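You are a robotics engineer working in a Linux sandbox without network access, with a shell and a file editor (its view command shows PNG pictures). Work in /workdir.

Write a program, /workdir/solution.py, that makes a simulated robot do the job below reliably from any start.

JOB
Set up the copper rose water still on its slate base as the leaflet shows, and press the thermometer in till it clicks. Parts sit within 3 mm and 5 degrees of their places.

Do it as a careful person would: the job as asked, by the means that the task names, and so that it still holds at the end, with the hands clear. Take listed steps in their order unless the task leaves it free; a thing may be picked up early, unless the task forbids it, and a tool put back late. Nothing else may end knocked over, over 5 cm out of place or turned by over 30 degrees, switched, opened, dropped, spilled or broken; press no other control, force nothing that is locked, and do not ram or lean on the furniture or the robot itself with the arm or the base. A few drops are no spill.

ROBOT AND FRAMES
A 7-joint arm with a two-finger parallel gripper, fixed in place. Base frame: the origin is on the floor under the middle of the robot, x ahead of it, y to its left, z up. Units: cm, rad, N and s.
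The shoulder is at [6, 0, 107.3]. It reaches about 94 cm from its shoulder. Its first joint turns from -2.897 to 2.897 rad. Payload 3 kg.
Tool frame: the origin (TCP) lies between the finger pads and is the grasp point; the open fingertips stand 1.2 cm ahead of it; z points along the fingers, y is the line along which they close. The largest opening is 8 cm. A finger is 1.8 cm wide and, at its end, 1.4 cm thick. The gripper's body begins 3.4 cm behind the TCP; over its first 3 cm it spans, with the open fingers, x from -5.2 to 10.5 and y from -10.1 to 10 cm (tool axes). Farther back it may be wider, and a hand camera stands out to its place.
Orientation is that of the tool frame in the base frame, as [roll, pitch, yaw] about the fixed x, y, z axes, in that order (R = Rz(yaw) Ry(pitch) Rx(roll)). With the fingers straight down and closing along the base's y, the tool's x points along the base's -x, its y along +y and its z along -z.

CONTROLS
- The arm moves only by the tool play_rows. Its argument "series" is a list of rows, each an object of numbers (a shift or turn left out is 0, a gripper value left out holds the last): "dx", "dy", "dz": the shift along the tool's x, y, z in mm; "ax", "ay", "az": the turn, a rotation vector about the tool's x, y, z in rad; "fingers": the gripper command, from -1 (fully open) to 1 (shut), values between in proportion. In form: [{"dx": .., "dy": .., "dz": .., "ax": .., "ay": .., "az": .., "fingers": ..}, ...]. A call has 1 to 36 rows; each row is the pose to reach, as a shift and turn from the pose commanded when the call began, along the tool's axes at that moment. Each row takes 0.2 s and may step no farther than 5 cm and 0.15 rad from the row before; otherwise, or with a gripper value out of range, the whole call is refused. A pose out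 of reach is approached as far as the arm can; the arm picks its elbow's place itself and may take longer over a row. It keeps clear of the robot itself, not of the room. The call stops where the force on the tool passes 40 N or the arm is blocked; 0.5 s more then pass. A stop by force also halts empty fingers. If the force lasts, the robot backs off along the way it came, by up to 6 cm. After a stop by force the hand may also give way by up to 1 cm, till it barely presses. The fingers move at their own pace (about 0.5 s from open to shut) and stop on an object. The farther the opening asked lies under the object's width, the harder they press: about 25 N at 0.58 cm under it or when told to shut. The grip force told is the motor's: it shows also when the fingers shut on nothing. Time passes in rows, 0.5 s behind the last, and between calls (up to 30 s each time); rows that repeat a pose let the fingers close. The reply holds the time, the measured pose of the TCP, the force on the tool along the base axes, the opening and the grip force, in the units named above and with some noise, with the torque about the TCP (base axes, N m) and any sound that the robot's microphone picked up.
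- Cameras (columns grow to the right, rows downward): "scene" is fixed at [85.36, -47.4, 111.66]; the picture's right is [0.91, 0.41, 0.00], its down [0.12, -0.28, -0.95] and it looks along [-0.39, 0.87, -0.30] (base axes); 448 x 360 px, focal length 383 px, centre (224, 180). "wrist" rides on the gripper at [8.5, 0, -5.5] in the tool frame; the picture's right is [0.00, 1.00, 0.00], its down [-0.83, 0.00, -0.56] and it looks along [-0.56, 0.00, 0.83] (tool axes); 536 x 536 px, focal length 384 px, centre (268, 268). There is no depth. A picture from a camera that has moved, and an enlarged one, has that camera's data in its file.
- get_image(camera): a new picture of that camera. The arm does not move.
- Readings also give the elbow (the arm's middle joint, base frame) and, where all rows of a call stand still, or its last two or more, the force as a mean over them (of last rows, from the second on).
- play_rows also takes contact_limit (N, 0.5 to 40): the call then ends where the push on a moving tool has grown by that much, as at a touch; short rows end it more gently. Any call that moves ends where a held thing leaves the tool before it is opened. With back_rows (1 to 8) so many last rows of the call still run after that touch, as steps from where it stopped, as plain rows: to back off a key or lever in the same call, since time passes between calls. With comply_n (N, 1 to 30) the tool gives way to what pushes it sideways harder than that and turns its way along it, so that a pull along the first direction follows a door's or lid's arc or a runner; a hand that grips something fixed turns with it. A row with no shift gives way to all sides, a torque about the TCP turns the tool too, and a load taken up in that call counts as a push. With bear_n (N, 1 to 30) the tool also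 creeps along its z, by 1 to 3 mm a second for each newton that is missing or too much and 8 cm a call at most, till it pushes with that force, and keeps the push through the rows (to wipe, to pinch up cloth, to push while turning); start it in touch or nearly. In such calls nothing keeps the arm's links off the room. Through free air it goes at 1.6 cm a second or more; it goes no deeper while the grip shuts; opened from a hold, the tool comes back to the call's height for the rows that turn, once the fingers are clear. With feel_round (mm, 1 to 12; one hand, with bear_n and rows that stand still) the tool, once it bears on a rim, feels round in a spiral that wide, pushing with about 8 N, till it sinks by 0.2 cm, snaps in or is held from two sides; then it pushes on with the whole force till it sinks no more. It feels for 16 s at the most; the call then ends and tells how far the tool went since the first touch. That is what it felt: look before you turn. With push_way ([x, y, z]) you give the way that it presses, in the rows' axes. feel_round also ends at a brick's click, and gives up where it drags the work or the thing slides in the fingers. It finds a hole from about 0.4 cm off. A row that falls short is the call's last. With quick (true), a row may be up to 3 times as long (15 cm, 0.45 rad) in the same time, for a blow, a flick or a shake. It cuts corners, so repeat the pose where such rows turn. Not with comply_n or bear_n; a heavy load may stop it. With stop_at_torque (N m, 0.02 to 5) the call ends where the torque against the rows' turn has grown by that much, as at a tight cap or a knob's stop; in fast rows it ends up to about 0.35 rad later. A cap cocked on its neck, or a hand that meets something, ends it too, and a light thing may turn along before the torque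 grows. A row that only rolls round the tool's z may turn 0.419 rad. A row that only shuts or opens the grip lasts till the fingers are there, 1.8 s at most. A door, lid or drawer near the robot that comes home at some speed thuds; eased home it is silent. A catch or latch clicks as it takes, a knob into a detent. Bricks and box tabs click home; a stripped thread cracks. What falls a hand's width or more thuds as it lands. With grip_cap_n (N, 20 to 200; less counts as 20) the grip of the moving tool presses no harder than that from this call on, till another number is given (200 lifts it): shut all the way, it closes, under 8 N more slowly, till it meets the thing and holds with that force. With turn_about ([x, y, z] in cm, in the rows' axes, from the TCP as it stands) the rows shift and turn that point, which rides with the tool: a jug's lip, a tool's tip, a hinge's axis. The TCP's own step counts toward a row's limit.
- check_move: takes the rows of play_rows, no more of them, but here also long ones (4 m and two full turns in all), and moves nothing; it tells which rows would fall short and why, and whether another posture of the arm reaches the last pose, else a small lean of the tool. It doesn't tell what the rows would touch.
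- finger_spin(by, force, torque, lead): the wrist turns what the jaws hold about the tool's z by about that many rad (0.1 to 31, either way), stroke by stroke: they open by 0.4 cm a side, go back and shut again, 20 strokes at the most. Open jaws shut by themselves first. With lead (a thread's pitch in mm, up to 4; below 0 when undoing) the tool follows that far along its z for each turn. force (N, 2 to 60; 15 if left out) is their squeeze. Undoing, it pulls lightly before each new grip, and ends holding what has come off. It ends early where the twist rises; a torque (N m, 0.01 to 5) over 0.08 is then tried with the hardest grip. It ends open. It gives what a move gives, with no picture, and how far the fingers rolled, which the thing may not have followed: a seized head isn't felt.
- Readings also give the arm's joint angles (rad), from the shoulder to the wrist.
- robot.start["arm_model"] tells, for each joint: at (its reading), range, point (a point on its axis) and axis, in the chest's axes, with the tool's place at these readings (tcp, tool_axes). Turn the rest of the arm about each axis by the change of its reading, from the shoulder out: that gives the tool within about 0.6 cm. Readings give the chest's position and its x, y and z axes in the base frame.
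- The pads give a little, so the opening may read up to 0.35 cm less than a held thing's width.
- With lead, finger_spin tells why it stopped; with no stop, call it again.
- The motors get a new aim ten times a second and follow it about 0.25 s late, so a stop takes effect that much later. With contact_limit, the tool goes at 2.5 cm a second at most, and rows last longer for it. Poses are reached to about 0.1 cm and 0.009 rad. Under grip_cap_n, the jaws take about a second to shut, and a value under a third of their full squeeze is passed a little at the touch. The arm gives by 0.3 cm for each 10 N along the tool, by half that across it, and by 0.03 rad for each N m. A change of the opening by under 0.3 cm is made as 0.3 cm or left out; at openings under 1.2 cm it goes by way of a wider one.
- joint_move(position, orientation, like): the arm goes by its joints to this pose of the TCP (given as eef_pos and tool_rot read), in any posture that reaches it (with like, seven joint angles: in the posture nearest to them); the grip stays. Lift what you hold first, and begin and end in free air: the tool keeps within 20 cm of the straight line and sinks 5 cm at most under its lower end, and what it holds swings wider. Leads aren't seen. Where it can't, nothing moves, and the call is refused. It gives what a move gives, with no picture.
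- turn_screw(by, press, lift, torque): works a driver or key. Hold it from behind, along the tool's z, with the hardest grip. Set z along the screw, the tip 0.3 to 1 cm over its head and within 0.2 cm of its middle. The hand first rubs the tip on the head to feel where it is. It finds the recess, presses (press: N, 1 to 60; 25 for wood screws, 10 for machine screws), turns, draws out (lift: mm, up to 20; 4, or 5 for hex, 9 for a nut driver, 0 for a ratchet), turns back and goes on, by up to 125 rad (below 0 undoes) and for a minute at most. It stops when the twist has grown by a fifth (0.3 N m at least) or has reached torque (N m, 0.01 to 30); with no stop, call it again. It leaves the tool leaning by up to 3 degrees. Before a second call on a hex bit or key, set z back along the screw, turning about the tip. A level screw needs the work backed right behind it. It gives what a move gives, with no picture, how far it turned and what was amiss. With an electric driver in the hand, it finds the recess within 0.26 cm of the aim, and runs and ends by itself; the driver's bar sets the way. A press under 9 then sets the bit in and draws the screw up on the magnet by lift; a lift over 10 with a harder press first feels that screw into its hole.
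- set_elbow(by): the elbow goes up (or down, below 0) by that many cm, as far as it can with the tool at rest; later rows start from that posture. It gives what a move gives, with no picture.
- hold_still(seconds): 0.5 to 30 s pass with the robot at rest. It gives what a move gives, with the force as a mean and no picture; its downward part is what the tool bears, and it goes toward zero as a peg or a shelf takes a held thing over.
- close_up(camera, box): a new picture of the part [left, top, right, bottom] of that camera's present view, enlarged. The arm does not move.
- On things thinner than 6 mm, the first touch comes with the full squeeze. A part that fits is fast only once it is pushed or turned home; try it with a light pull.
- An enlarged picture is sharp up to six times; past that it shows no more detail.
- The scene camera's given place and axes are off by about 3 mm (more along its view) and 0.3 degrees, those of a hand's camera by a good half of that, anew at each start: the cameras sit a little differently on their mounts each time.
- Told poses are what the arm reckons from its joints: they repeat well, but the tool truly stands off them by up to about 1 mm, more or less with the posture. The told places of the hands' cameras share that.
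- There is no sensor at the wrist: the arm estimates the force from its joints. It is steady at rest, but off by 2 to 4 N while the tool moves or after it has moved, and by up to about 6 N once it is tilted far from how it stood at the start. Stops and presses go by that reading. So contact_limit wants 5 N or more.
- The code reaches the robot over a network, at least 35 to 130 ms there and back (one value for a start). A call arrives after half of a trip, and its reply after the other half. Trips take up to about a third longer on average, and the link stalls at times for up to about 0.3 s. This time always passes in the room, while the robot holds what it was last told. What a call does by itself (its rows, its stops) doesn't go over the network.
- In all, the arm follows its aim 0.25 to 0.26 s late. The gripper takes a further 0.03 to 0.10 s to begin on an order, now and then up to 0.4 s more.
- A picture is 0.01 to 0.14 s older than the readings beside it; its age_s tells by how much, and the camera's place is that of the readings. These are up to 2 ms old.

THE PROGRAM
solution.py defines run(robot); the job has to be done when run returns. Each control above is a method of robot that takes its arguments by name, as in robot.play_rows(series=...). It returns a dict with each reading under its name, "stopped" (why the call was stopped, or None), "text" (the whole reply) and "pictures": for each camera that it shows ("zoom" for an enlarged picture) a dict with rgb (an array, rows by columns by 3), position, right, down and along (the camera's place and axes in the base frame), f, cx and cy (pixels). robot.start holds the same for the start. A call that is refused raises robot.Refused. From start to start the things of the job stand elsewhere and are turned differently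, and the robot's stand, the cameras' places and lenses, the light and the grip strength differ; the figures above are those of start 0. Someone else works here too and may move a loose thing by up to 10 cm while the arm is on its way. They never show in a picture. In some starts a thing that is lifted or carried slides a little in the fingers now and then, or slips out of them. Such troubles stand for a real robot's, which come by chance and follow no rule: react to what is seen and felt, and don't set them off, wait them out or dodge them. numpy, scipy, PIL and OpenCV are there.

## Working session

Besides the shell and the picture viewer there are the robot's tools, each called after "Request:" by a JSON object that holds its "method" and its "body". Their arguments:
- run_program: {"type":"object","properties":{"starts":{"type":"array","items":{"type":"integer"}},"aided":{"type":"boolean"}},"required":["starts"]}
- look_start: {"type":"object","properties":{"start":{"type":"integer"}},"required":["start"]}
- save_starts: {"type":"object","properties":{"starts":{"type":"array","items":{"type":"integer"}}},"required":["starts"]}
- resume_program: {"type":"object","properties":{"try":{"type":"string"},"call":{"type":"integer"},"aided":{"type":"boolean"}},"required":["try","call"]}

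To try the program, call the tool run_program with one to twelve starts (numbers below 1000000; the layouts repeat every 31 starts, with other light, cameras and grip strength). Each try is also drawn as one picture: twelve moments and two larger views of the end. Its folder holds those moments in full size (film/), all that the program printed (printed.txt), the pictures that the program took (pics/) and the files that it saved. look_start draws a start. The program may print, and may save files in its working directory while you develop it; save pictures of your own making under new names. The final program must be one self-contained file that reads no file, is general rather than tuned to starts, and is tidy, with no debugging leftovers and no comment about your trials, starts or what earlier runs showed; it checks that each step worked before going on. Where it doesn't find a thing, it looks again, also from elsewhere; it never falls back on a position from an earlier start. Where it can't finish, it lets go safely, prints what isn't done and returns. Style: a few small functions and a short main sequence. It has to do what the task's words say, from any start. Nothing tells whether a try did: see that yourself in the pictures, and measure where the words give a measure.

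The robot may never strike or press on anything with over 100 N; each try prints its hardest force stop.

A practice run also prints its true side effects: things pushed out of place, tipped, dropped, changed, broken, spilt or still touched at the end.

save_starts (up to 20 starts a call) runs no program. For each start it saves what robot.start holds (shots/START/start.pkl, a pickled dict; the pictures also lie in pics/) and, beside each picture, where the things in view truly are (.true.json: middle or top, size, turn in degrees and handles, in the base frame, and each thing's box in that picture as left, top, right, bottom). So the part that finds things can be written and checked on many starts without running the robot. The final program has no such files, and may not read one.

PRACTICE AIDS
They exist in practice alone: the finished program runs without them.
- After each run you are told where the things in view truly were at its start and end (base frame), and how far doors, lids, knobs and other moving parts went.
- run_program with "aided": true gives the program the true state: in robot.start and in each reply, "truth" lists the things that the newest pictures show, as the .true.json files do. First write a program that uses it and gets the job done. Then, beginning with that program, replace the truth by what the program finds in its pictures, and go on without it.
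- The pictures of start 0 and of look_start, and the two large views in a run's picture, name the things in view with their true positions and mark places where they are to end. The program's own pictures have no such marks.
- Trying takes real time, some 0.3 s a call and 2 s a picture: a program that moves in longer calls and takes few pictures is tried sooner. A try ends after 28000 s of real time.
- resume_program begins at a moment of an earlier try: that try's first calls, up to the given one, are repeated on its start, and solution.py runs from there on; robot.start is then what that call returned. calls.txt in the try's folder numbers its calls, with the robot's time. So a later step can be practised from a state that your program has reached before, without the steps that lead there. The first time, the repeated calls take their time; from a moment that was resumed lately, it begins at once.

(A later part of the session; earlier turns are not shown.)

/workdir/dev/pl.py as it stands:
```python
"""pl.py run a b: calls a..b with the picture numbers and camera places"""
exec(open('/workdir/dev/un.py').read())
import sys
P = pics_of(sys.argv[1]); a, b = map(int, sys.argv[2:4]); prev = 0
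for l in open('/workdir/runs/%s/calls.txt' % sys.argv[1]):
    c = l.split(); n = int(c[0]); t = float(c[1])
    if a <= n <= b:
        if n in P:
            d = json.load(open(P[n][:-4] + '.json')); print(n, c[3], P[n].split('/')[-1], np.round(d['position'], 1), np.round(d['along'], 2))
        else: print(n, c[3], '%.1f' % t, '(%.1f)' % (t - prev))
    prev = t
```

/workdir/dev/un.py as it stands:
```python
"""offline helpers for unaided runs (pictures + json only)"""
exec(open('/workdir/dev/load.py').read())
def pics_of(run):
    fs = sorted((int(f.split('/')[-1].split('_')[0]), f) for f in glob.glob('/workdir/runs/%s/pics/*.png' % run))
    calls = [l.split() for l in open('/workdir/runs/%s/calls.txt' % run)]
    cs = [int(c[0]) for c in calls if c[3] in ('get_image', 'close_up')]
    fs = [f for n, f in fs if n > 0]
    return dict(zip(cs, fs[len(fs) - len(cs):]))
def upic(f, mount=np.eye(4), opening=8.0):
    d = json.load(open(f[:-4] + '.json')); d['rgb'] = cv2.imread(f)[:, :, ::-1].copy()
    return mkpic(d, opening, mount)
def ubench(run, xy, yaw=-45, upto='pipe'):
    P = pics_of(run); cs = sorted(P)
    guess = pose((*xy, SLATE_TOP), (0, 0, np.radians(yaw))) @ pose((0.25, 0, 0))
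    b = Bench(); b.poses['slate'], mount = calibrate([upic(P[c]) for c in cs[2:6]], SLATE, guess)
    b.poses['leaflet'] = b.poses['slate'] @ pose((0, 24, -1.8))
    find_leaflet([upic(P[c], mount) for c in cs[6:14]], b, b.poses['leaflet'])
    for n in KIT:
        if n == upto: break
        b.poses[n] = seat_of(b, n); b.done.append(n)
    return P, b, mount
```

Request:
{"method": "run_program", "body": {"starts": [232,233,234,235,236,237,238,239,240,241]}}

```text
start 232: the program ran to its end; ended at 724 s after 391 calls; force stops 0; side effects: none; picture: runs/047_start232/film.png
truly, at the start (base frame, cm): spirit burner middle [38.1, 63.1, 75.6], turned 98.0 degrees; wick holder middle [40.2, 31.0, 77.7], turned -45.0 degrees; stove ring middle [19.0, 66.0, 77.3], turned 152.0 degrees; copper boiler middle [64.4, 51.9, 77.8], turned -62.0 degrees; sieve plate middle [53.7, 60.4, 74.9], turned -124.0 degrees; copper column middle [46.3, 75.0, 77.1], turned -171.0 degrees; petal basket middle [32.0, 46.2, 76.8], turned 69.0 degrees; copper helmet middle [28.3, 58.3, 77.1], turned -113.0 degrees; rose water bottle middle [66.4, 19.6, 77.4], turned 8.0 degrees; steel funnel middle [17.6, 46.0, 76.0], turned 99.0 degrees; tripod middle [73.0, 26.1, 80.2], turned -42.0 degrees; cooler pot middle [59.3, 7.9, 77.9], turned 117.0 degrees; cooling coil middle [71.4, 42.9, 79.7], turned 133.0 degrees; cooler lid middle [75.5, 9.0, 75.1], turned -80.0 degrees; swan neck pipe middle [47.6, 32.1, 78.5], turned -45.0 degrees; dial thermometer middle [87.2, 26.7, 75.3], turned 145.0 degrees
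truly, at the end (base frame, cm): stove ring middle [49.7, 44.8, 79.1], turned 122.0 degrees; copper boiler middle [49.7, 44.8, 85.4], turned -76.0 degrees; copper column middle [49.8, 44.7, 91.3], turned 40.0 degrees; copper helmet middle [49.7, 44.8, 96.5], turned -134.0 degrees; rose water bottle middle [60.7, 33.8, 79.2], turned 100.0 degrees; steel funnel middle [60.7, 33.8, 83.1], turned 99.0 degrees; tripod middle [61.0, 34.2, 82.0], turned -45.0 degrees; cooler pot middle [60.7, 33.8, 91.1], turned 176.0 degrees; cooling coil middle [60.7, 33.8, 91.9], turned 102.0 degrees; cooler lid middle [60.7, 33.9, 95.5], turned -47.0 degrees; swan neck pipe middle [55.2, 39.3, 100.2], turned -45.0 degrees; dial thermometer middle [55.2, 39.3, 104.4], turned 160.0 degrees; slate base middle [55.0, 39.5, 75.5], turned -45.0 degrees

start 233: the program ran to its end; ended at 659 s after 353 calls; force stops 0; side effects: none; picture: runs/047_start233/film.png
truly, at the start (base frame, cm): spirit burner middle [32.1, 27.4, 75.6], turned 105.0 degrees; wick holder middle [35.3, -6.5, 77.7], turned -90.0 degrees; stove ring middle [48.0, 17.1, 77.3], turned 169.0 degrees; copper boiler middle [60.6, 14.2, 77.8], turned -89.0 degrees; sieve plate middle [29.9, 0.7, 74.9], turned 112.0 degrees; copper column middle [67.0, 29.1, 77.1], turned -160.0 degrees; petal basket middle [33.8, 16.1, 76.8], turned -177.0 degrees; copper helmet middle [43.0, 29.1, 77.1], turned -30.0 degrees; rose water bottle middle [63.6, -27.3, 77.4], turned -7.0 degrees; steel funnel middle [37.4, 2.6, 76.0], turned 94.0 degrees; tripod middle [77.6, -40.9, 80.2], turned -136.0 degrees; cooler pot middle [46.5, -33.0, 77.9], turned -84.0 degrees; cooling coil middle [41.7, -42.6, 79.7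], turned -31.0 degrees; cooler lid middle [29.7, -41.7, 75.1], turned 45.0 degrees; swan neck pipe middle [41.3, -11.0, 78.5], turned -90.0 degrees; dial thermometer middle [40.1, -24.8, 75.3], turned 10.0 degrees
truly, at the end (base frame, cm): stove ring middle [51.8, -3.4, 79.1], turned 155.0 degrees; copper boiler middle [51.8, -3.5, 85.4], turned -107.0 degrees; copper column middle [51.8, -3.6, 91.3], turned 140.0 degrees; copper helmet middle [51.8, -3.6, 96.5], turned -74.0 degrees; rose water bottle middle [51.8, -19.0, 79.2], turned 54.0 degrees; steel funnel middle [51.7, -19.1, 83.1], turned 65.0 degrees; tripod middle [52.3, -19.1, 82.0], turned -90.0 degrees; cooler pot middle [51.9, -19.1, 91.1], turned -160.0 degrees; cooling coil middle [51.9, -19.1, 91.9], turned -1.0 degrees; cooler lid middle [51.9, -19.1, 95.5], turned 94.0 degrees; swan neck pipe middle [51.8, -11.4, 100.2], turned -89.0 degrees; dial thermometer middle [51.8, -11.4, 104.4], turned 25.0 degrees; slate base middle [51.8, -11.0, 75.5], turned -90.0 degrees
boiler: it slipped out of the fingers

start 234: the program ran to its end; ended at 621 s after 336 calls; force stops 0; side effects: none; picture: runs/047_start234/film.png
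truly, at the start (base frame, cm): spirit burner middle [18.7, 72.0, 75.6], turned 98.0 degrees; wick holder middle [26.0, 38.0, 77.7], turned -45.0 degrees; stove ring middle [20.3, 59.6, 77.3], turned -45.0 degrees; copper boiler middle [33.4, 70.6, 77.8], turned 20.0 degrees; sieve plate middle [9.3, 52.6, 74.9], turned -56.0 degrees; copper column middle [26.5, 82.2, 77.1], turned 49.0 degrees; petal basket middle [4.8, 69.6, 76.8], turned -121.0 degrees; copper helmet middle [13.2, 81.8, 77.1], turned -1.0 degrees; rose water bottle middle [43.5, 28.2, 77.4], turned 60.0 degrees; steel funnel middle [20.3, 35.1, 76.0], turned -66.0 degrees; tripod middle [71.7, 31.8, 80.2], turned 153.0 degrees; cooler pot middle [59.2, 35.3, 77.9], turned -41.0 degrees; cooling coil middle [34.8, 23.5, 79.7], turned 150.0 degrees; cooler lid middle [61.8, 21.9, 75.1], turned 128.0 degrees; swan neck pipe middle [33.4, 39.1, 78.5], turned -45.0 degrees; dial thermometer middle [45.5, 9.5, 75.3], turned 43.0 degrees
truly, at the end (base frame, cm): stove ring middle [35.6, 51.9, 79.1], turned -62.0 degrees; copper boiler middle [35.7, 51.9, 85.4], turned 21.0 degrees; copper column middle [35.7, 51.8, 91.3], turned -100.0 degrees; copper helmet middle [35.6, 51.9, 96.5], turned -137.0 degrees; rose water bottle middle [46.6, 40.9, 79.2], turned 74.0 degrees; steel funnel middle [46.6, 40.8, 83.1], turned -65.0 degrees; tripod middle [46.7, 40.5, 82.0], turned -165.0 degrees; cooler pot middle [46.6, 41.0, 91.1], turned -84.0 degrees; cooling coil middle [46.6, 41.0, 91.9], turned 152.0 degrees; cooler lid middle [46.6, 41.0, 95.5], turned 157.0 degrees; swan neck pipe middle [41.1, 46.4, 100.2], turned -45.0 degrees; dial thermometer middle [41.1, 46.4, 104.4], turned 88.0 degrees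; slate base middle [40.9, 46.5, 75.5], turned -45.0 degrees

start 235: the program ran to its end; ended at 693 s after 352 calls; force stops 0; side effects: none; picture: runs/047_start235/film.png
truly, at the start (base frame, cm): spirit burner middle [34.3, 42.0, 75.6], turned 138.0 degrees; wick holder middle [40.3, 8.5, 77.7], turned -90.0 degrees; stove ring middle [58.5, 27.5, 77.3], turned -85.0 degrees; copper boiler middle [73.1, 27.9, 77.8], turned -65.0 degrees; sieve plate middle [74.1, 5.5, 74.9], turned 114.0 degrees; copper column middle [64.3, 43.7, 77.1], turned -15.0 degrees; petal basket middle [43.8, 21.6, 76.8], turned -49.0 degrees; copper helmet middle [51.1, 41.6, 77.1], turned -168.0 degrees; rose water bottle middle [64.4, -30.3, 77.4], turned 46.0 degrees; steel funnel middle [45.6, -10.5, 76.0], turned -21.0 degrees; tripod middle [51.4, -38.1, 80.2], turned -28.0 degrees; cooler pot middle [72.0, -6.9, 77.9], turned 18.0 degrees; cooling coil middle [39.0, -30.9, 79.7], turned 151.0 degrees; cooler lid middle [58.7, -21.2, 75.1], turned 1.0 degrees; swan neck pipe middle [46.3, 4.0, 78.5], turned -90.0 degrees; dial thermometer middle [46.5, -27.9, 75.3], turned -180.0 degrees
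truly, at the end (base frame, cm): stove ring middle [56.8, 11.4, 79.1], turned -100.0 degrees; copper boiler middle [56.9, 11.4, 85.4], turned -65.0 degrees; copper column middle [56.8, 11.4, 91.3], turned -29.0 degrees; copper helmet middle [56.8, 11.4, 96.5], turned 165.0 degrees; rose water bottle middle [56.8, -4.1, 79.2], turned 122.0 degrees; steel funnel middle [56.8, -4.2, 83.1], turned -7.0 degrees; tripod middle [56.6, -3.7, 82.0], turned 30.0 degrees; cooler pot middle [56.8, -4.1, 91.1], turned 93.0 degrees; cooling coil middle [56.9, -4.1, 91.9], turned -166.0 degrees; cooler lid middle [56.9, -4.1, 95.5], turned 94.0 degrees; swan neck pipe middle [56.8, 3.7, 100.2], turned -90.0 degrees; dial thermometer middle [56.8, 3.7, 104.4], turned -134.0 degrees; slate base middle [56.8, 4.0, 75.5], turned -90.0 degrees
bottle: it is not where it was

start 236: the program ran to its end; ended at 611 s after 324 calls; force stops 0; side effects: none; picture: runs/047_start236/film.png
truly, at the start (base frame, cm): spirit burner middle [7.3, 53.6, 75.6], turned -42.0 degrees; wick holder middle [29.5, 34.5, 77.7], turned -45.0 degrees; stove ring middle [22.4, 55.2, 77.3], turned 158.0 degrees; copper boiler middle [38.4, 69.8, 77.8], turned 147.0 degrees; sieve plate middle [21.6, 39.8, 74.9], turned -105.0 degrees; copper column middle [31.7, 61.0, 77.1], turned 56.0 degrees; petal basket middle [24.6, 71.8, 76.8], turned -40.0 degrees; copper helmet middle [29.1, 81.3, 77.1], turned -65.0 degrees; rose water bottle middle [60.5, 18.1, 77.4], turned 49.0 degrees; steel funnel middle [59.4, 28.9, 76.0], turned -139.0 degrees; tripod middle [67.1, 39.7, 80.2], turned -150.0 degrees; cooler pot middle [47.5, 18.1, 77.9], turned -86.0 degrees; cooling coil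 middle [56.4, 3.6, 79.7], turned -130.0 degrees; cooler lid middle [69.8, 25.9, 75.1], turned -47.0 degrees; swan neck pipe middle [37.0, 35.6, 78.5], turned -45.0 degrees; dial thermometer middle [36.1, 22.4, 75.3], turned -33.0 degrees
truly, at the end (base frame, cm): stove ring middle [39.1, 48.4, 79.1], turned 143.0 degrees; copper boiler middle [39.1, 48.4, 85.4], turned 147.0 degrees; copper column middle [39.1, 48.3, 91.3], turned 40.0 degrees; copper helmet middle [39.1, 48.3, 96.5], turned 146.0 degrees; rose water bottle middle [50.0, 37.3, 79.2], turned 109.0 degrees; steel funnel middle [50.0, 37.3, 83.1], turned -139.0 degrees; tripod middle [50.2, 36.9, 82.0], turned -165.0 degrees; cooler pot middle [50.1, 37.4, 91.1], turned -39.0 degrees; cooling coil middle [50.1, 37.4, 91.9], turned -87.0 degrees; cooler lid middle [50.1, 37.4, 95.5], turned -44.0 degrees; swan neck pipe middle [44.6, 42.8, 100.2], turned -45.0 degrees; dial thermometer middle [44.6, 42.8, 104.4], turned -18.0 degrees; slate base middle [44.4, 43.0, 75.5], turned -45.0 degrees

start 237: the program ran to its end; ended at 2430 s after 922 calls; force stops 0; side effects: still stove on the floor; picture: runs/047_start237/film.png
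truly, at the start (base frame, cm): spirit burner middle [28.3, 53.9, 75.6], turned -175.0 degrees; wick holder middle [33.1, 31.0, 77.7], turned -45.0 degrees; stove ring middle [13.5, 66.6, 77.3], turned 61.0 degrees; copper boiler middle [33.1, 63.2, 77.8], turned -42.0 degrees; sieve plate middle [23.2, 35.5, 74.9], turned 129.0 degrees; copper column middle [23.0, 77.6, 77.1], turned 63.0 degrees; petal basket middle [18.5, 43.3, 76.8], turned 81.0 degrees; copper helmet middle [38.4, 81.8, 77.1], turned -152.0 degrees; rose water bottle middle [71.4, 12.3, 77.4], turned -139.0 degrees; steel funnel middle [28.5, 40.8, 76.0], turned -27.0 degrees; tripod middle [59.3, 2.6, 80.2], turned -47.0 degrees; cooler pot middle [59.4, 19.7, 77.9], turned -36.0 degrees; cooling coil middle [51.1, 12.8, 79.7], turned 76.0 degrees; cooler lid middle [76.1, 20.6, 75.1], turned 160.0 degrees; swan neck pipe middle [40.5, 32.0, 78.5], turned -45.0 degrees; dial thermometer middle [77.9, 8.3, 75.3], turned -21.0 degrees
truly, at the end (base frame, cm): spirit burner middle [42.7, 44.8, 77.4], turned -161.0 degrees; wick holder middle [42.7, 44.8, 79.7], turned -33.0 degrees; stove ring middle [10.2, 137.4, 4.4], turned 170.0 degrees; copper boiler middle [33.1, 63.2, 77.8], turned -42.0 degrees; sieve plate middle [23.2, 35.5, 74.9], turned 129.0 degrees; copper column middle [23.0, 77.6, 77.1], turned 63.0 degrees; petal basket middle [18.5, 43.3, 76.8], turned 81.0 degrees; copper helmet middle [38.4, 81.8, 77.1], turned -152.0 degrees; rose water bottle middle [71.4, 12.3, 77.4], turned -139.0 degrees; steel funnel middle [28.5, 40.8, 76.0], turned -27.0 degrees; tripod middle [59.3, 2.6, 80.2], turned -47.0 degrees; cooler pot middle [59.4, 19.7, 77.9], turned -36.0 degrees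; cooling coil middle [51.1, 12.8, 79.7], turned 76.0 degrees; cooler lid middle [76.1, 20.6, 75.1], turned 160.0 degrees; swan neck pipe middle [40.6, 32.0, 78.5], turned -45.0 degrees; dial thermometer middle [77.9, 8.3, 75.3], turned -21.0 degrees
stove ring: it is not where it was
stove ring: it can't be made out in the fingers
stove ring: it is nowhere to be seen
stove ring: it is nowhere to be seen
stove ring: it is nowhere to be seen
stove ring: it is nowhere to be seen
stove ring: it is nowhere to be seen
stove ring: it is nowhere to be seen
stove ring: it is nowhere to be seen
stove ring: it is nowhere to be seen
stove ring: it is nowhere to be seen
stove ring: it is nowhere to be seen
Stopped: the stove ring could not be fitted. Not fitted: stove ring, boiler, sieve plate, column, petal basket, helmet, bottle, funnel, tripod, cooler pot, cooling coil, cooler lid, swan neck pipe, thermometer

start 238: the program ran to its end; ended at 710 s after 381 calls; force stops 0; side effects: none; picture: runs/047_start238/film.png
truly, at the start (base frame, cm): spirit burner middle [13.0, 49.8, 75.6], turned 59.0 degrees; wick holder middle [26.0, 38.0, 77.7], turned -45.0 degrees; stove ring middle [20.7, 57.3, 77.3], turned -37.0 degrees; copper boiler middle [26.6, 85.1, 77.8], turned 114.0 degrees; sieve plate middle [19.7, 42.4, 74.9], turned -70.0 degrees; copper column middle [15.6, 68.6, 77.1], turned -5.0 degrees; petal basket middle [8.4, 60.5, 76.8], turned -119.0 degrees; copper helmet middle [1.3, 72.7, 77.1], turned -172.0 degrees; rose water bottle middle [39.8, 24.3, 77.4], turned -158.0 degrees; steel funnel middle [56.5, 50.0, 76.0], turned 119.0 degrees; tripod middle [66.2, 35.9, 80.2], turned -128.0 degrees; cooler pot middle [50.9,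 22.0, 77.9], turned 30.0 degrees; cooling coil middle [34.9, 29.2, 80.3], turned -45.0 degrees; cooler lid middle [59.4, 8.7, 75.1], turned -123.0 degrees; swan neck pipe middle [33.4, 39.1, 78.5], turned -45.0 degrees; dial thermometer middle [44.5, 10.0, 75.3], turned 108.0 degrees
truly, at the end (base frame, cm): stove ring middle [35.6, 51.9, 79.1], turned -51.0 degrees; copper boiler middle [35.6, 51.9, 85.4], turned -48.0 degrees; copper column middle [35.6, 51.8, 91.3], turned -20.0 degrees; copper helmet middle [35.6, 51.9, 96.5], turned 140.0 degrees; rose water bottle middle [46.5, 40.9, 79.2], turned -70.0 degrees; steel funnel middle [46.5, 40.9, 83.1], turned 134.0 degrees; tripod middle [46.8, 41.2, 82.0], turned -45.0 degrees; cooler pot middle [46.6, 40.9, 91.1], turned 77.0 degrees; cooling coil middle [46.6, 41.0, 91.9], turned -44.0 degrees; cooler lid middle [46.6, 40.9, 95.5], turned -79.0 degrees; swan neck pipe middle [41.1, 46.4, 100.2], turned -45.0 degrees; dial thermometer middle [41.1, 46.4, 104.4], turned 153.0 degrees; slate base middle [40.9, 46.5, 75.5], turned -45.0 degrees
spirit burner: it slipped out of the fingers
helmet: it slipped out of the fingers

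start 239: the program ran to its end; ended at 639 s after 333 calls; force stops 0; side effects: none; picture: runs/047_start239/film.png
truly, at the start (base frame, cm): spirit burner middle [6.9, 57.2, 75.6], turned 79.0 degrees; wick holder middle [22.5, 41.6, 77.7], turned -45.0 degrees; stove ring middle [18.1, 66.1, 77.3], turned -149.0 degrees; copper boiler middle [29.3, 77.1, 77.8], turned -41.0 degrees; sieve plate middle [38.1, 70.9, 74.9], turned -81.0 degrees; copper column middle [16.2, 79.1, 77.1], turned -144.0 degrees; petal basket middle [-0.8, 62.9, 76.8], turned 61.0 degrees; copper helmet middle [3.8, 76.5, 77.1], turned -90.0 degrees; rose water bottle middle [49.3, 29.7, 77.4], turned 31.0 degrees; steel funnel middle [15.5, 45.2, 76.0], turned 156.0 degrees; tripod middle [74.7, 42.9, 80.2], turned 42.0 degrees; cooler pot middle [57.2, 51.2, 77.9], turned -81.0 degrees; cooling coil middle [48.9, 61.8, 79.7], turned 71.0 degrees; cooler lid middle [57.3, 24.9, 75.1], turned -132.0 degrees; swan neck pipe middle [29.9, 42.7, 78.5], turned -45.0 degrees; dial thermometer middle [59.0, 15.1, 75.3], turned -104.0 degrees
truly, at the end (base frame, cm): stove ring middle [32.0, 55.4, 79.1], turned -164.0 degrees; copper boiler middle [32.0, 55.4, 85.4], turned -130.0 degrees; copper column middle [32.0, 55.4, 91.3], turned -159.0 degrees; copper helmet middle [32.1, 55.4, 96.5], turned -123.0 degrees; rose water bottle middle [42.9, 44.5, 79.2], turned 73.0 degrees; steel funnel middle [43.0, 44.5, 83.1], turned -174.0 degrees; tripod middle [42.6, 44.5, 82.0], turned 75.0 degrees; cooler pot middle [43.0, 44.5, 91.1], turned -5.0 degrees; cooling coil middle [43.1, 44.5, 91.9], turned 55.0 degrees; cooler lid middle [43.1, 44.5, 95.5], turned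 -83.0 degrees; swan neck pipe middle [37.5, 49.9, 100.2], turned -45.0 degrees; dial thermometer middle [37.5, 49.9, 104.4], turned -59.0 degrees; slate base middle [37.3, 50.1, 75.5], turned -45.0 degrees

start 240: the program ran to its end; ended at 617 s after 325 calls; force stops 0; side effects: none; picture: runs/047_start240/film.png
truly, at the start (base frame, cm): spirit burner middle [5.1, 47.6, 75.6], turned 30.0 degrees; wick holder middle [29.5, 27.4, 77.7], turned -45.0 degrees; stove ring middle [24.3, 49.7, 77.3], turned 128.0 degrees; copper boiler middle [46.5, 54.2, 77.8], turned -137.0 degrees; sieve plate middle [23.8, 29.5, 74.9], turned 137.0 degrees; copper column middle [23.3, 71.9, 77.1], turned -166.0 degrees; petal basket middle [30.2, 57.3, 76.8], turned 126.0 degrees; copper helmet middle [12.4, 56.8, 77.1], turned 8.0 degrees; rose water bottle middle [45.7, 4.1, 77.4], turned -34.0 degrees; steel funnel middle [52.6, 43.7, 76.0], turned -81.0 degrees; tripod middle [71.0, 22.2, 80.2], turned 135.0 degrees; cooler pot middle [60.3, 15.1, 77.9], turned 51.0 degrees; cooling coil middle [17.9, 36.3, 79.7], turned -172.0 degrees; cooler lid middle [67.3, -0.6, 75.1], turned 102.0 degrees; swan neck pipe middle [37.0, 28.5, 78.5], turned -45.0 degrees; dial thermometer middle [44.0, 15.7, 75.3], turned 158.0 degrees
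truly, at the end (base frame, cm): stove ring middle [39.1, 41.3, 79.1], turned 126.0 degrees; copper boiler middle [39.1, 41.3, 85.4], turned -137.0 degrees; copper column middle [39.1, 41.2, 91.3], turned 163.0 degrees; copper helmet middle [39.2, 41.1, 96.5], turned -19.0 degrees; rose water bottle middle [50.0, 30.3, 79.2], turned 27.0 degrees; steel funnel middle [50.0, 30.3, 83.1], turned -99.0 degrees; tripod middle [50.2, 29.9, 82.0], turned -165.0 degrees; cooler pot middle [50.1, 30.3, 91.1], turned 125.0 degrees; cooling coil middle [50.1, 30.3, 91.9], turned 158.0 degrees; cooler lid middle [50.2, 30.3, 95.5], turned 135.0 degrees; swan neck pipe middle [44.6, 35.7, 100.2], turned -45.0 degrees; dial thermometer middle [44.6, 35.7, 104.4], turned 98.0 degrees; slate base middle [44.4, 35.9, 75.5], turned -45.0 degrees

start 241: the program ran to its end; ended at 684 s after 364 calls; force stops 0; side effects: none; picture: runs/047_start241/film.png
truly, at the start (base frame, cm): spirit burner middle [9.0, 47.4, 75.6], turned -60.0 degrees; wick holder middle [26.0, 38.1, 77.7], turned -45.0 degrees; stove ring middle [21.2, 59.3, 77.3], turned -52.0 degrees; copper boiler middle [31.7, 69.3, 77.8], turned 110.0 degrees; sieve plate middle [42.7, 62.6, 74.9], turned 145.0 degrees; copper column middle [9.3, 79.9, 77.1], turned -23.0 degrees; petal basket middle [1.2, 55.2, 76.8], turned -130.0 degrees; copper helmet middle [6.9, 65.5, 77.1], turned 118.0 degrees; rose water bottle middle [54.8, 26.2, 77.4], turned -7.0 degrees; steel funnel middle [15.5, 42.5, 76.0], turned 151.0 degrees; tripod middle [63.7, 17.9, 80.2], turned -45.0 degrees; cooler pot middle [61.2, 33.9, 77.9], turned 48.0 degrees; cooling coil middle [45.6, 23.0, 79.7], turned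 -168.0 degrees; cooler lid middle [77.7, 29.6, 75.1], turned -51.0 degrees; swan neck pipe middle [33.4, 39.1, 78.5], turned -45.0 degrees; dial thermometer middle [48.4, 6.1, 75.3], turned 0.0 degrees
truly, at the end (base frame, cm): stove ring middle [35.5, 51.8, 79.1], turned -69.0 degrees; copper boiler middle [35.6, 51.8, 85.4], turned 110.0 degrees; copper column middle [35.6, 51.7, 91.3], turned -141.0 degrees; copper helmet middle [35.6, 51.8, 96.5], turned 98.0 degrees; rose water bottle middle [46.6, 41.0, 79.2], turned 100.0 degrees; steel funnel middle [46.5, 40.9, 83.1], turned 152.0 degrees; tripod middle [46.8, 41.1, 82.0], turned -45.0 degrees; cooler pot middle [46.6, 40.9, 91.1], turned 18.0 degrees; cooling coil middle [46.7, 40.9, 91.9], turned -154.0 degrees; cooler lid middle [46.7, 40.9, 95.5], turned -18.0 degrees; swan neck pipe middle [41.1, 46.3, 100.2], turned -45.0 degrees; dial thermometer middle [41.1, 46.3, 104.4], turned 45.0 degrees; slate base middle [40.9, 46.5, 75.5], turned -45.0 degrees
boiler: the fingers did not close on it
```

```bash
cd /workdir && cmp solution.py /tmp/final_047.py && echo "same as 047"; python3 dev/pl.py 047_start237 66 135
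```

```text
same as 047
66 play_rows 145.3 (2.1)
67 play_rows 146.1 (0.8)
68 play_rows 148.0 (1.9)
69 close_up 085_zoom.png [38.7 37.1 91.8] [ 0.25  0.5  -0.83]
70 play_rows 152.0 (3.9)
71 get_image 088_wrist.png [ 12.8  60.6 110.9] [ 0.03  0.29 -0.96]
72 play_rows 158.6 (6.6)
73 close_up 090_zoom.png [10.5 57.7 91.5] [-0.09  0.55 -0.83]
74 play_rows 159.7 (1.0)
75 play_rows 161.8 (2.1)
76 play_rows 164.8 (3.0)
77 get_image 095_wrist.png [  8.4  62.  111.7] [ 0.21  0.2  -0.96]
78 play_rows 168.5 (3.6)
79 set_elbow 169.7 (1.2)
80 get_image 098_wrist.png [ 17.2  61.  111.6] [-0.17  0.24 -0.96]
81 play_rows 174.5 (4.8)
82 get_image 101_wrist.png [  1.2  62.  101. ] [ 0.52  0.2  -0.83]
83 play_rows 177.9 (3.3)
84 get_image 103_wrist.png [ 13.4  61.6 103.7] [-0.    0.29 -0.96]
85 play_rows 179.8 (1.8)
86 get_image 105_wrist.png [ 13.3  53.7 101. ] [-0.    0.56 -0.83]
87 play_rows 183.0 (3.2)
88 get_image 107_wrist.png [ 25.5  61.7 101. ] [-0.53  0.21 -0.82]
89 play_rows 189.6 (6.5)
90 get_image 110_wrist.png [ -1.5  59.2 100.9] [ 0.52  0.22 -0.83]
91 play_rows 193.1 (3.4)
92 get_image 112_wrist.png [ 10.5  63.5 104.1] [-0.01  0.15 -0.99]
93 play_rows 195.2 (2.1)
94 get_image 114_wrist.png [ 10.8  51.3 101. ] [-0.01  0.56 -0.83]
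95 play_rows 198.7 (3.4)
96 get_image 116_wrist.png [ 22.7  60.  101. ] [-0.53  0.19 -0.83]
97 play_rows 205.8 (7.0)
98 get_image 119_wrist.png [  3.4  55.4 101. ] [ 0.53  0.17 -0.83]
99 play_rows 209.3 (3.4)
100 get_image 121_wrist.png [ 15.7  58.5 104.1] [ 0.01  0.15 -0.99]
101 play_rows 211.3 (2.0)
102 get_image 123_wrist.png [ 15.   46.4 101. ] [ 0.03  0.56 -0.83]
103 play_rows 214.6 (3.2)
104 get_image 125_wrist.png [ 27.5  54.  101. ] [-0.51  0.23 -0.83]
105 play_rows 221.1 (6.5)
106 get_image 128_wrist.png [ -4.6  56.3 101. ] [ 0.5   0.25 -0.83]
107 play_rows 224.5 (3.4)
108 get_image 130_wrist.png [  7.2  61.2 104.2] [-0.02  0.15 -0.99]
109 play_rows 226.6 (2.0)
110 get_image 132_wrist.png [  8.2  49.1 101. ] [-0.05  0.56 -0.83]
111 play_rows 229.8 (3.1)
112 get_image 134_wrist.png [ 19.6  58.4 101. ] [-0.54  0.16 -0.83]
113 play_rows 237.1 (7.2)
114 get_image 137_wrist.png [  0.3  50.7 101. ] [ 0.52  0.2  -0.83]
115 play_rows 240.5 (3.4)
116 get_image 139_wrist.png [ 12.4  54.4 104.1] [-0.    0.15 -0.99]
117 play_rows 242.6 (2.0)
118 get_image 141_wrist.png [ 12.1  42.3 101. ] [ 0.01  0.56 -0.83]
119 play_rows 246.0 (3.4)
120 get_image 143_wrist.png [ 24.4  50.5 101. ] [-0.52  0.21 -0.83]
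121 play_rows 252.6 (6.5)
122 play_rows 254.3 (1.7)
123 get_image 147_wrist.png [ 29.9  47.5 102.8] [ 0.55 -0.12 -0.83]
124 play_rows 257.8 (3.4)
125 get_image 149_wrist.png [ 42.1  44.1 106. ] [ 0.08  0.12 -0.99]
126 play_rows 259.9 (2.0)
127 get_image 151_wrist.png [ 35.4  33.9 102.8] [ 0.31  0.47 -0.83]
128 play_rows 263.1 (3.2)
129 get_image 153_wrist.png [ 50.   34.1 102.7] [-0.33  0.46 -0.82]
130 play_rows 296.7 (33.5)
131 get_image 156_wrist.png [ 41.9  44.  109.8] [ 0.09  0.12 -0.99]
132 play_rows 300.4 (3.6)
133 get_image 158_wrist.png [ 10.6  59.  111.4] [ 0.01  0.15 -0.99]
134 play_rows 336.4 (35.9)
135 close_up 161_zoom.png [21.4 61.  83.8] [-0.94  0.29 -0.18]
```

```bash
cd /workdir && python3 dev/pl.py 047_start237 135 165; python3 - <<'E'
import glob, cv2, numpy as np
fs = dict((int(f.split('/')[-1].split('_')[0]), f) for f in glob.glob('runs/047_start237/pics/*.png'))
ns = [88, 90, 95, 98, 103, 112, 121, 130, 158] + [n for n in sorted(fs) if 158 < n < 200][:7]
A = []
for n in ns:
    im = cv2.resize(cv2.imread(fs[n]), (300, 300), interpolation=cv2.INTER_AREA); cv2.putText(im, str(n), (3, 16), 0, .55, (0, 255, 255), 2); A.append(im)
cv2.imwrite('pics/m.png', np.vstack([np.hstack(A[i:i + 4]) for i in range(0, 16, 4)]))
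E
```

```text
135 close_up 161_zoom.png [21.4 61.  83.8] [-0.94  0.29 -0.18]
136 play_rows 338.0 (1.5)
137 play_rows 339.8 (1.8)
138 play_rows 341.1 (1.3)
139 play_rows 343.1 (2.0)
140 play_rows 344.2 (1.1)
141 close_up 167_zoom.png [22.3 60.8 85. ] [-0.95  0.29 -0.1 ]
142 play_rows 349.9 (5.6)
143 play_rows 352.2 (2.3)
144 close_up 170_zoom.png [11.3 56.4 91.9] [-0.12  0.03 -0.99]
145 play_rows 354.2 (1.9)
146 play_rows 356.9 (2.7)
147 play_rows 357.9 (1.0)
148 play_rows 359.8 (1.9)
149 play_rows 363.0 (3.2)
150 get_image 177_wrist.png [ 11.9  59.8 112.2] [ 0.1   0.1  -0.99]
151 play_rows 366.7 (3.6)
152 get_image 179_wrist.png [ 13.3  59.6 112.2] [-0.08  0.12 -0.99]
153 play_rows 371.5 (4.8)
154 get_image 181_wrist.png [  0.5  56.  101. ] [ 0.52  0.2  -0.83]
155 play_rows 374.9 (3.4)
156 get_image 184_wrist.png [ 12.6  59.7 104.1] [ 0.    0.15 -0.99]
157 play_rows 377.0 (2.0)
158 get_image 186_wrist.png [ 12.6  47.5 101. ] [ 0.    0.56 -0.83]
159 play_rows 380.2 (3.2)
160 get_image 188_wrist.png [ 24.8  55.7 100.9] [-0.52  0.21 -0.83]
161 play_rows 385.9 (5.6)
162 get_image 190_wrist.png [ 12.4  59.3 112.4] [ 0.01  0.15 -0.99]
163 play_rows 396.4 (10.4)
164 close_up 193_zoom.png [17.  54.7 89.2] [-0.1   0.03 -0.99]
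165 play_rows 397.9 (1.5)
```

View /workdir/pics/m.png

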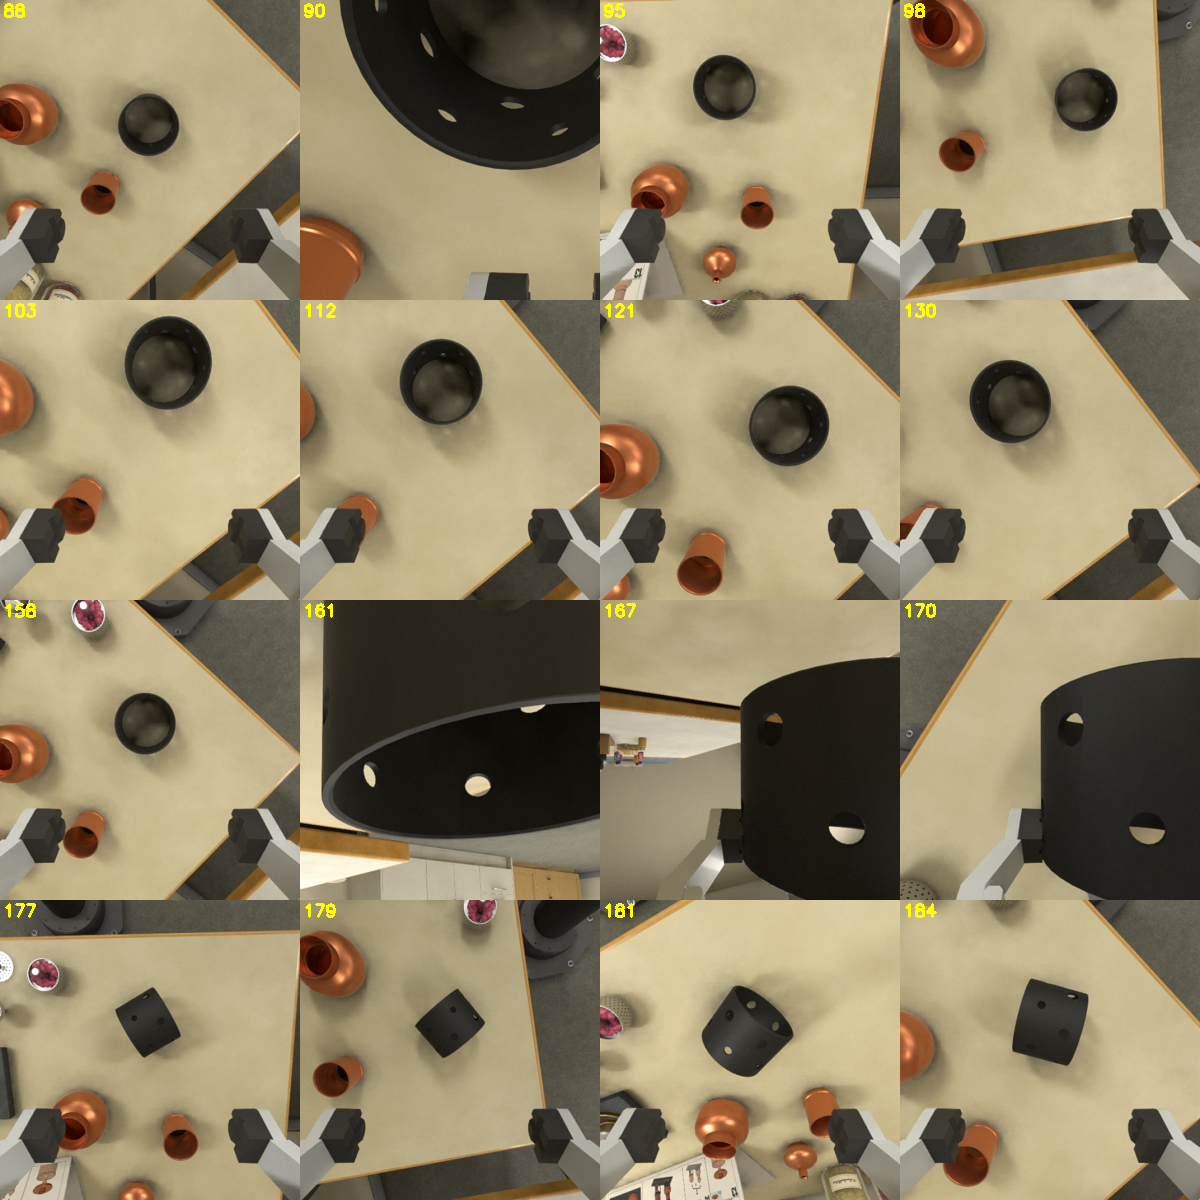

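```bash
cd /workdir && python3 dev/pl.py 047_start237 165 196; python3 dev/mont.py 047_start237 193 228 4 260; grep -n -A2 '"ring"' src/11_shapes.py src/10_parts.py; cat src/20_vision.py
```

```text
165 play_rows 397.9 (1.5)
166 play_rows 399.9 (2.0)
167 play_rows 401.1 (1.2)
168 play_rows 403.0 (1.9)
169 play_rows 404.2 (1.2)
170 close_up 199_zoom.png [11.4 56.3 96.8] [-0.1   0.03 -0.99]
171 play_rows 410.0 (5.8)
172 play_rows 412.8 (2.8)
173 close_up 202_zoom.png [53.  49.  86.7] [-0.99 -0.   -0.12]
174 play_rows 414.8 (2.0)
175 play_rows 415.7 (0.9)
176 close_up 205_zoom.png [53.  49.2 85.4] [-0.99 -0.02 -0.14]
177 play_rows 417.2 (1.4)
178 play_rows 418.1 (0.9)
179 close_up 209_zoom.png [53.1 49.2 85.2] [-0.99 -0.   -0.12]
180 play_rows 419.6 (1.4)
181 play_rows 420.6 (1.0)
182 close_up 212_zoom.png [53.2 49.  85.2] [-0.99  0.   -0.13]
183 play_rows 421.9 (1.3)
184 play_rows 423.6 (1.7)
185 play_rows 425.0 (1.4)
186 close_up 216_zoom.png [53.3 49.1 85.4] [-0.99 -0.01 -0.15]
187 play_rows 426.5 (1.4)
188 play_rows 427.6 (1.1)
189 close_up 219_zoom.png [53.3 49.1 88. ] [-0.88  0.   -0.48]
190 play_rows 429.2 (1.5)
191 play_rows 430.4 (1.2)
192 close_up 222_zoom.png [52.  49.  90.8] [-0.65  0.02 -0.76]
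193 play_rows 431.6 (1.2)
194 play_rows 433.5 (1.9)
195 close_up 225_zoom.png [50.6 49.5 92.2] [-0.46  0.03 -0.89]
196 play_rows 434.7 (1.2)
12
src/11_shapes.py:4:    "ring": [lathe([4.11, 0, 4.39, 0, 4.39, 6.57, 4.21, 6.57, 4.11, 6.46, 4.11, 0])],
src/11_shapes.py-5-    "boiler": [lathe([0, 0, 4.0, 0, 4.0, .72, 4.6, .72, 4.79, 1.2, 4.78, 3.55, 4.5, 4.56, 3.6, 5.45, 2.79, 5.79, 2.79, 7.58,
src/11_shapes.py-6-                      2.67, 7.58, 2.54, 7.39, 2.54, 5.79, 2.08, 5.79])],
# ----------------------------------------------------------------------------------------- seeing


class Picture:
    """A picture of the hand camera, with the tool's pose and opening at that moment."""

    def __init__(self, data, tool, opening, mount):
        self.told = np.eye(4)
        self.told[:3] = np.column_stack([data[k] for k in ("right", "down", "along", "position")])
        self.camera = self.told @ mount
        self.tool, self.opening = tool, opening
        self.focal, self.centre = data["f"], np.array([data["cx"], data["cy"]]) - 0.5
        self.rgb = cv2.GaussianBlur(np.float32(data["rgb"]), (0, 0), 0.8)
        self.maps = {}

    def pixels(self, points):
        local = (points - self.camera[:3, 3]) @ self.camera[:3, :3]
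        return self.centre + self.focal * local[..., :2] / np.maximum(local[..., 2:], 1.0)

    def covers(self, pixels, border=4):
        return np.all((pixels > border) & (pixels < np.array(self.rgb.shape[1::-1]) - border), -1)

    def scale(self, point):
        """Pixels per cm at this point."""
        return self.focal / max((point - self.camera[:3, 3]) @ self.camera[:3, 2], 1.0)

    def edges(self, blur=0):
        """Per pixel, the edge's doubled direction as a vector, of length near 1 on a clear edge."""
        if not self.maps:
            gx, gy = (cv2.Sobel(self.rgb, -1, *d, scale=1 / 8) for d in ((1, 0), (0, 1)))
            xx, yy, xy = (gx * gx).sum(2), (gy * gy).sum(2), (gx * gy).sum(2)
            floor = (0.6 + 0.012 * self.rgb.mean(2)) ** 2 + 0.4 * cv2.GaussianBlur(xx + yy, (0, 0), 2.5)
            self.maps[0] = np.dstack([xx - yy, 2 * xy]) / (xx + yy + floor)[..., None]
        if blur not in self.maps:
            self.maps[blur] = cv2.GaussianBlur(self.maps[0], (0, 0), blur)
        return self.maps[blur]

    def thin_copper(self):
        """Per pixel, how much redder it is than what lies a finger's width to its sides."""
        redness = np.log((self.rgb[..., 0] + 10) / (self.rgb[..., 1] + 10))
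        return np.sqrt(cv2.morphologyEx(cv2.GaussianBlur(redness, (0, 0), 2.5), cv2.MORPH_TOPHAT, np.ones((27, 27))))

    def forget(self, points):
        """Takes the edges at these points out of the picture."""
        self.maps = {0: self.edges() * self.clear_of(points, 5)[..., None]}

    def clear_of(self, points, width):
        """A mask of the pixels outside squares of this width round the points."""
        clear, pixels = np.ones(self.rgb.shape[:2], np.float32), self.pixels(points)
        clear[tuple(np.int32(pixels[self.covers(pixels, 1)] + 0.5).T[::-1])] = 0
        return cv2.erode(clear, np.ones((int(width) | 1,) * 2))


def sample(image, pixels):
    return cv2.remap(image, np.float32(pixels), None, cv2.INTER_LINEAR)


def lathe_edges(body, eye):
    """Points, tangents and outward normals of a lathe's creases and silhouette, as seen from eye."""
    eye = apply(inv(body.frame), eye)
    r, z = body.profile.T
    slope = unit(np.diff(body.profile, axis=0))
    nr, nz = slope[:, 1], -slope[:, 0]
    away, towards = np.hypot(*eye[:2]) + 1e-9, np.arctan2(eye[1], eye[0])
    lead = nz * (eye[2] - z[:-1]) - nr * r[:-1]
    rows = []
    for k in np.flatnonzero((r > 0) & (body.drawn == "all")):
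        angle = np.linspace(0, 2 * np.pi, int(16 + 10 * r[k]), endpoint=False) + k
        before, after = max(k - 1, 0), min(k, len(slope) - 1)
        if before != after and slope[before] @ slope[after] > 0.79:
            facing = [nr[j] * away * np.cos(angle - towards) + lead[j] > 0 for j in (before, after)]
            angle = angle[facing[0] != facing[1]]
        normal = unit(np.array([nr[before] + nr[after], nz[before] + nz[after]]))
        rows += [(a, r[k], z[k], 0, 1, 0, *normal) for a in angle]
    for k in np.flatnonzero(np.abs(lead) < np.abs(nr) * away):
        spread = np.arccos(-lead[k] / (nr[k] * away))
        count = int(np.hypot(r[k + 1] - r[k], z[k + 1] - z[k]) / 0.3)
        for share in (np.arange(count) + 0.5) / max(count, 1):
            place = body.profile[k] + share * (body.profile[k + 1] - body.profile[k])
            rows += [(towards + s * spread, *place, slope[k, 0], 0, slope[k, 1], nr[k], nz[k]) for s in (-1, 1)]
    angle, r, z, out, around, up, nr, nz = np.reshape(rows, (-1, 8)).T
    c, s = np.cos(angle), np.sin(angle)
    turn = body.frame[:3, :3].T
    return (apply(body.frame, np.c_[r * c, r * s, z]), np.c_[out * c - around * s, out * s + around * c, up] @ turn,
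            np.c_[nr * c, nr * s, nz] @ turn)


def behind_lathe(body, points, eye):
    """Which of the points this lathe hides from eye."""
    points, eye = apply(inv(body.frame), points), apply(inv(body.frame), eye)
    ray = eye - points
    rise = np.where(np.abs(ray[:, 2:]) < 1e-4, 1e-4, ray[:, 2:])
    (r, z), (dr, dz) = body.profile[:-1].T, np.diff(body.profile, axis=0).T
    first, more = (z - points[:, 2:]) / rise, dz / rise
    x, y = points[:, :1] + first * ray[:, :1], points[:, 1:2] + first * ray[:, 1:2]
    dx, dy = more * ray[:, :1], more * ray[:, 1:2]
    a, b, c = dx * dx + dy * dy - dr * dr + 1e-12, x * dx + y * dy - r * dr, x * x + y * y - r * r
    square = b * b - a * c
    share = (np.multiply.outer([-1, 1], np.sqrt(np.abs(square))) - b) / a
    way = first + share * more
    return ((square > 0) & (share >= 0) & (share <= 1) & (way > 0) & (way < 1)).any((0, 2))


FINGER_BOXES = np.array([[[-1.0, 0.0, -0.7], [1.0, 1.5, 1.3]], [[-1.1, 0.7, -1.5], [1.1, 2.1, -0.5]],
                         [[-1.2, 1.1, -3.5], [1.2, 2.8, -1.3]]])


def behind_fingers(picture, points):
    """Which of the points (base frame) the fingers hide."""
    points, eye = apply(inv(picture.tool), points), apply(inv(picture.tool), picture.camera[:3, 3])
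    hidden = np.zeros(len(points), bool)
    for side in ([1, 1, 1], [1, -1, 1]):
        for box in (FINGER_BOXES + [0, picture.opening / 2 - 0.05, 0]) * side:
            way = (box[:, None] - points) / (eye - points + 1e-9)
            hidden |= np.maximum(way.min(0).max(1), 0) < way.max(0).min(1)
    return hidden


def in_view(picture, points):
    return picture.covers(picture.pixels(points)) & ~behind_fingers(picture, points)


def outline(picture, shape, frame, others=(), cropped=True):
    """The edge points (own frame) of a shape at this pose that the picture shows, and their normals there.

    others are (shape, pose) pairs that may stand in the way.
    """
    eye = apply(inv(frame), picture.camera[:3, 3])
    points, tangents, normals = map(np.vstack, zip(*[lathe_edges(b, eye) for b in shape if b.drawn]))
    lifted = apply(frame, points + 0.03 * normals)
    shown = in_view(picture, lifted) | (not cropped)
    for bodies, place in ((shape, frame), *others):
        local, eye = apply(inv(place), lifted), apply(inv(place), picture.camera[:3, 3])
        for body in bodies:
            shown[shown] = ~behind_lathe(body, local[shown], eye)
    points, tangents = points[shown], tangents[shown]
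    along = unit(picture.pixels(apply(frame, points + 0.01 * tangents)) - picture.pixels(apply(frame, points)))
    return points, along[:, ::-1] * [1, -1]


def share_shown(pictures, shape, frame, others):
    return np.mean([len(outline(picture, shape, frame, others)[0]) / len(outline(picture, shape, frame, cropped=False)[0])
                    for picture in pictures])


def agreement(picture, frame, points, normals, steps, blur=0):
    """For each nudge of the pose and each point of the outline, how well it lies on an edge (-1 to 1)."""
    if not len(points):
        return np.zeros((len(steps), 0))
    turned = points @ Rotation.from_rotvec(steps[:, 3:]).as_matrix().transpose(0, 2, 1) if steps[:, 3:].any() else points
    found = sample(picture.edges(blur), picture.pixels(apply(frame, turned + steps[:, None, :3])))
    nx, ny = normals.T
    return found[..., 0] * np.float32(nx * nx - ny * ny) + found[..., 1] * np.float32(2 * nx * ny)


def misfit(picture, frame, points, normals, reach):
    """For each outline point: the way to the nearest edge (px), its weight, and its change per cm of shift."""
    places = apply(frame, points)
    pixels = picture.pixels(places)
    offsets = np.arange(-2 * reach - 2, 2 * reach + 2.1) / 2
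    strip = sample(picture.rgb, pixels[:, None] + offsets[:, None] * normals[:, None])
    strength = np.linalg.norm(strip[:, 2:] - strip[:, :-2], axis=2)
    left, middle, right = strength[:, :-2], strength[:, 1:-1], strength[:, 2:]
    merit = ((middle > left) & (middle >= right)) * np.sqrt(middle) * np.exp(-(offsets[2:-2] / reach) ** 2)
    best = np.arange(len(points)), merit.argmax(1)
    left, middle, right = left[best], middle[best], right[best]
    way = offsets[2:-2][best[1]] + 0.25 * (left - right) / np.minimum(left + right - 2 * middle, -1e-6)
    floor = 1.2 + 0.02 * strip.mean((1, 2))
    weight = (merit[best] > 0) * middle ** 4 / (middle ** 4 + floor ** 4)
    change = np.stack([((picture.pixels(places + 0.01 * e) - pixels) * normals).sum(1) / 0.01 for e in np.eye(3)], 1)
    return np.clip(way, -reach, reach), weight / (1 + (3 * way / reach) ** 2), change


def leverage(frame, places, change):
    """The change of each misfit with a nudge of frame that carries these places (base frame) along."""
    return np.c_[change @ frame[:3, :3], np.cross(places - frame[:3, 3], change) @ frame[:3, :3]]


def score_of(pictures, outlines, frame):
    """How well the outlines lie on edges. A match that holds in one direction only, as along a straight edge, counts little."""
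    rows = [(agreement(picture, frame, points, normals, np.zeros((1, 6)))[0], normals @ picture.camera[:3, :2].T)
            for picture, (points, normals) in zip(pictures, outlines)]
    matches, ways = map(np.concatenate, zip(*rows))
    mean = matches.sum() / max(len(matches), 30)
    weakest = eigh((ways.T * matches) @ ways + 3 * mean * np.eye(3), ways.T @ ways + 3 * np.eye(3))[0][0]
    return min(mean, 2 * weakest)


def refine(pictures, shape, frame, spread, others=()):
    """The pose that fits best near frame, and its score. spread is the play of each of the six nudges."""
    total = np.zeros(6)
    for reach in (4, 3, 2, 2):
        normal, pull = np.eye(6), -total
        outlines = [outline(picture, shape, frame, others) for picture in pictures]
        for picture, (points, normals) in zip(pictures, outlines):
            if len(points):
                way, weight, change = misfit(picture, frame, points, normals, reach)
                rows = leverage(frame, apply(frame, points), change) * spread
                normal, pull = normal + 0.3 * (rows.T * weight) @ rows, pull + 0.3 * (rows.T * weight) @ way
        step = np.linalg.solve(normal, pull)
        frame, total = nudged(frame, step * spread), total + step
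    return frame, score_of(pictures, outlines, frame)


def fit(pictures, shape, frame, spread, others=(), starts=3):
    """Searches within +-spread (six nudges) of frame. Returns the best pose and its score."""
    spread, random = np.array(spread, float), np.random.default_rng(0)
    outlines = [outline(picture, shape, frame, others) for picture in pictures]
    outlines = [(p[::len(p) // 200 + 1], n[::len(p) // 200 + 1]) for p, n in outlines]
    scale = max(picture.scale(frame[:3, 3]) for picture in pictures)
    size = max(np.linalg.norm(apply(b.frame, np.insert(b.profile, 1, 0, 1)), axis=1).max() for b in shape)
    pixels = scale * np.array([1, 1, 1, size, size, size])
    steps, width = random.uniform(-1, 1, (3000, 6)) * spread, spread
    for _ in range(4):
        cell = np.prod(np.maximum(2 * width * pixels / 3, 1)) / 3000
        grain = 3 * max(cell, 1) ** (1 / max(np.sum(width * pixels > 1.5), 1))
        blur = 0 if grain < 3.5 else int(grain / 2 + 0.5)
        scores = sum(agreement(picture, frame, p, n, steps, blur).sum(1) for picture, (p, n) in zip(pictures, outlines))
        leaders = []
        while len(leaders) < (starts if blur == 0 else 12) and scores.max() > -np.inf:
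            leaders.append(steps[scores.argmax()])
            scores[np.abs((steps - leaders[-1]) * pixels).max(1) < grain] = -np.inf
        if blur == 0:
            break
        width = np.minimum(spread, 1.2 * grain / pixels)
        steps = np.clip(np.repeat(leaders, 400, 0) + random.uniform(-1, 1, (400 * len(leaders), 6)) * width, -spread, spread)
    return best_of(refine(pictures, shape, nudged(frame, step), spread, others) for step in leaders[:starts])


def search(pictures, shape, frames, shifts, spread=(.3, .3, .03, .01, .01, .05), room=None, others=(), blur=1.3):
    """The best fit (pose, score) of a shape among these shifts of any of the frames.

    room tells for points how far they are from where the shape's middle can't be.
    """
    middle, peaks = middle_of(shape), []
    for frame in frames:
        kept = shifts[room(apply(frame, middle) + shifts) > 0.8] if room else shifts
        steps, total, count = np.c_[kept @ frame[:3, :3], 0 * kept], np.zeros(len(kept)), np.zeros(len(kept))
        for picture in pictures:
            seen = in_view(picture, apply(frame, middle) + kept)
            if seen.any():
                points, normals = outline(picture, shape, frame, cropped=False)
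                chosen = np.random.default_rng(0).permutation(len(points))[:70]
                total[seen] += agreement(picture, frame, points[chosen], normals[chosen], steps[seen], blur).mean(1)
                count += seen
        if count.any():
            merit = total / (count + 0.5)
            peaks.append((merit.max(), nudged(frame, steps[merit.argmax()])))
    peaks = sorted(peaks, key=lambda peak: -peak[0])[:8 + len(peaks) // 100]
    return best_of(refine(pictures, shape, frame, np.array(spread), others) for _, frame in peaks)


def level(reach, rises=(0,)):
    """Shifts to search: sideways by up to reach, at each of the rises."""
    return grid(*[np.linspace(-reach, reach, int(reach / 0.18) + 2)] * 2, rises)


def best_of(results):
    return max(results, key=lambda result: result[1], default=(None, 0))


def calibrate(pictures, shape, frame):
    """Pictures of one upright shape from several sides tell its pose and how the camera sits on its mount."""
    spread, normal, pull = np.array([1, 1, .02, 0, 0, .05, .2, .2, .2, .004, .004, .004]), np.eye(12), np.zeros(12)
    for picture in pictures:
        seen, _ = fit([picture], shape, frame, [.7, .7, .5, .005, .005, .015], starts=6)
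        points, normals = outline(picture, shape, seen)
        way, weight, change = misfit(picture, seen, points, normals, 2)
        places = apply(frame, points)
        way += ((picture.pixels(apply(seen, points)) - picture.pixels(places)) * normals).sum(1)
        rows = np.c_[leverage(frame, places, change), -leverage(picture.camera, places, change)] * spread
        normal, pull = normal + 0.1 * (rows.T * weight) @ rows, pull + 0.1 * (rows.T * weight) @ way
    step = np.linalg.solve(normal, pull) * spread
    return nudged(frame, step[:6]), nudged(np.eye(4), step[6:])
```

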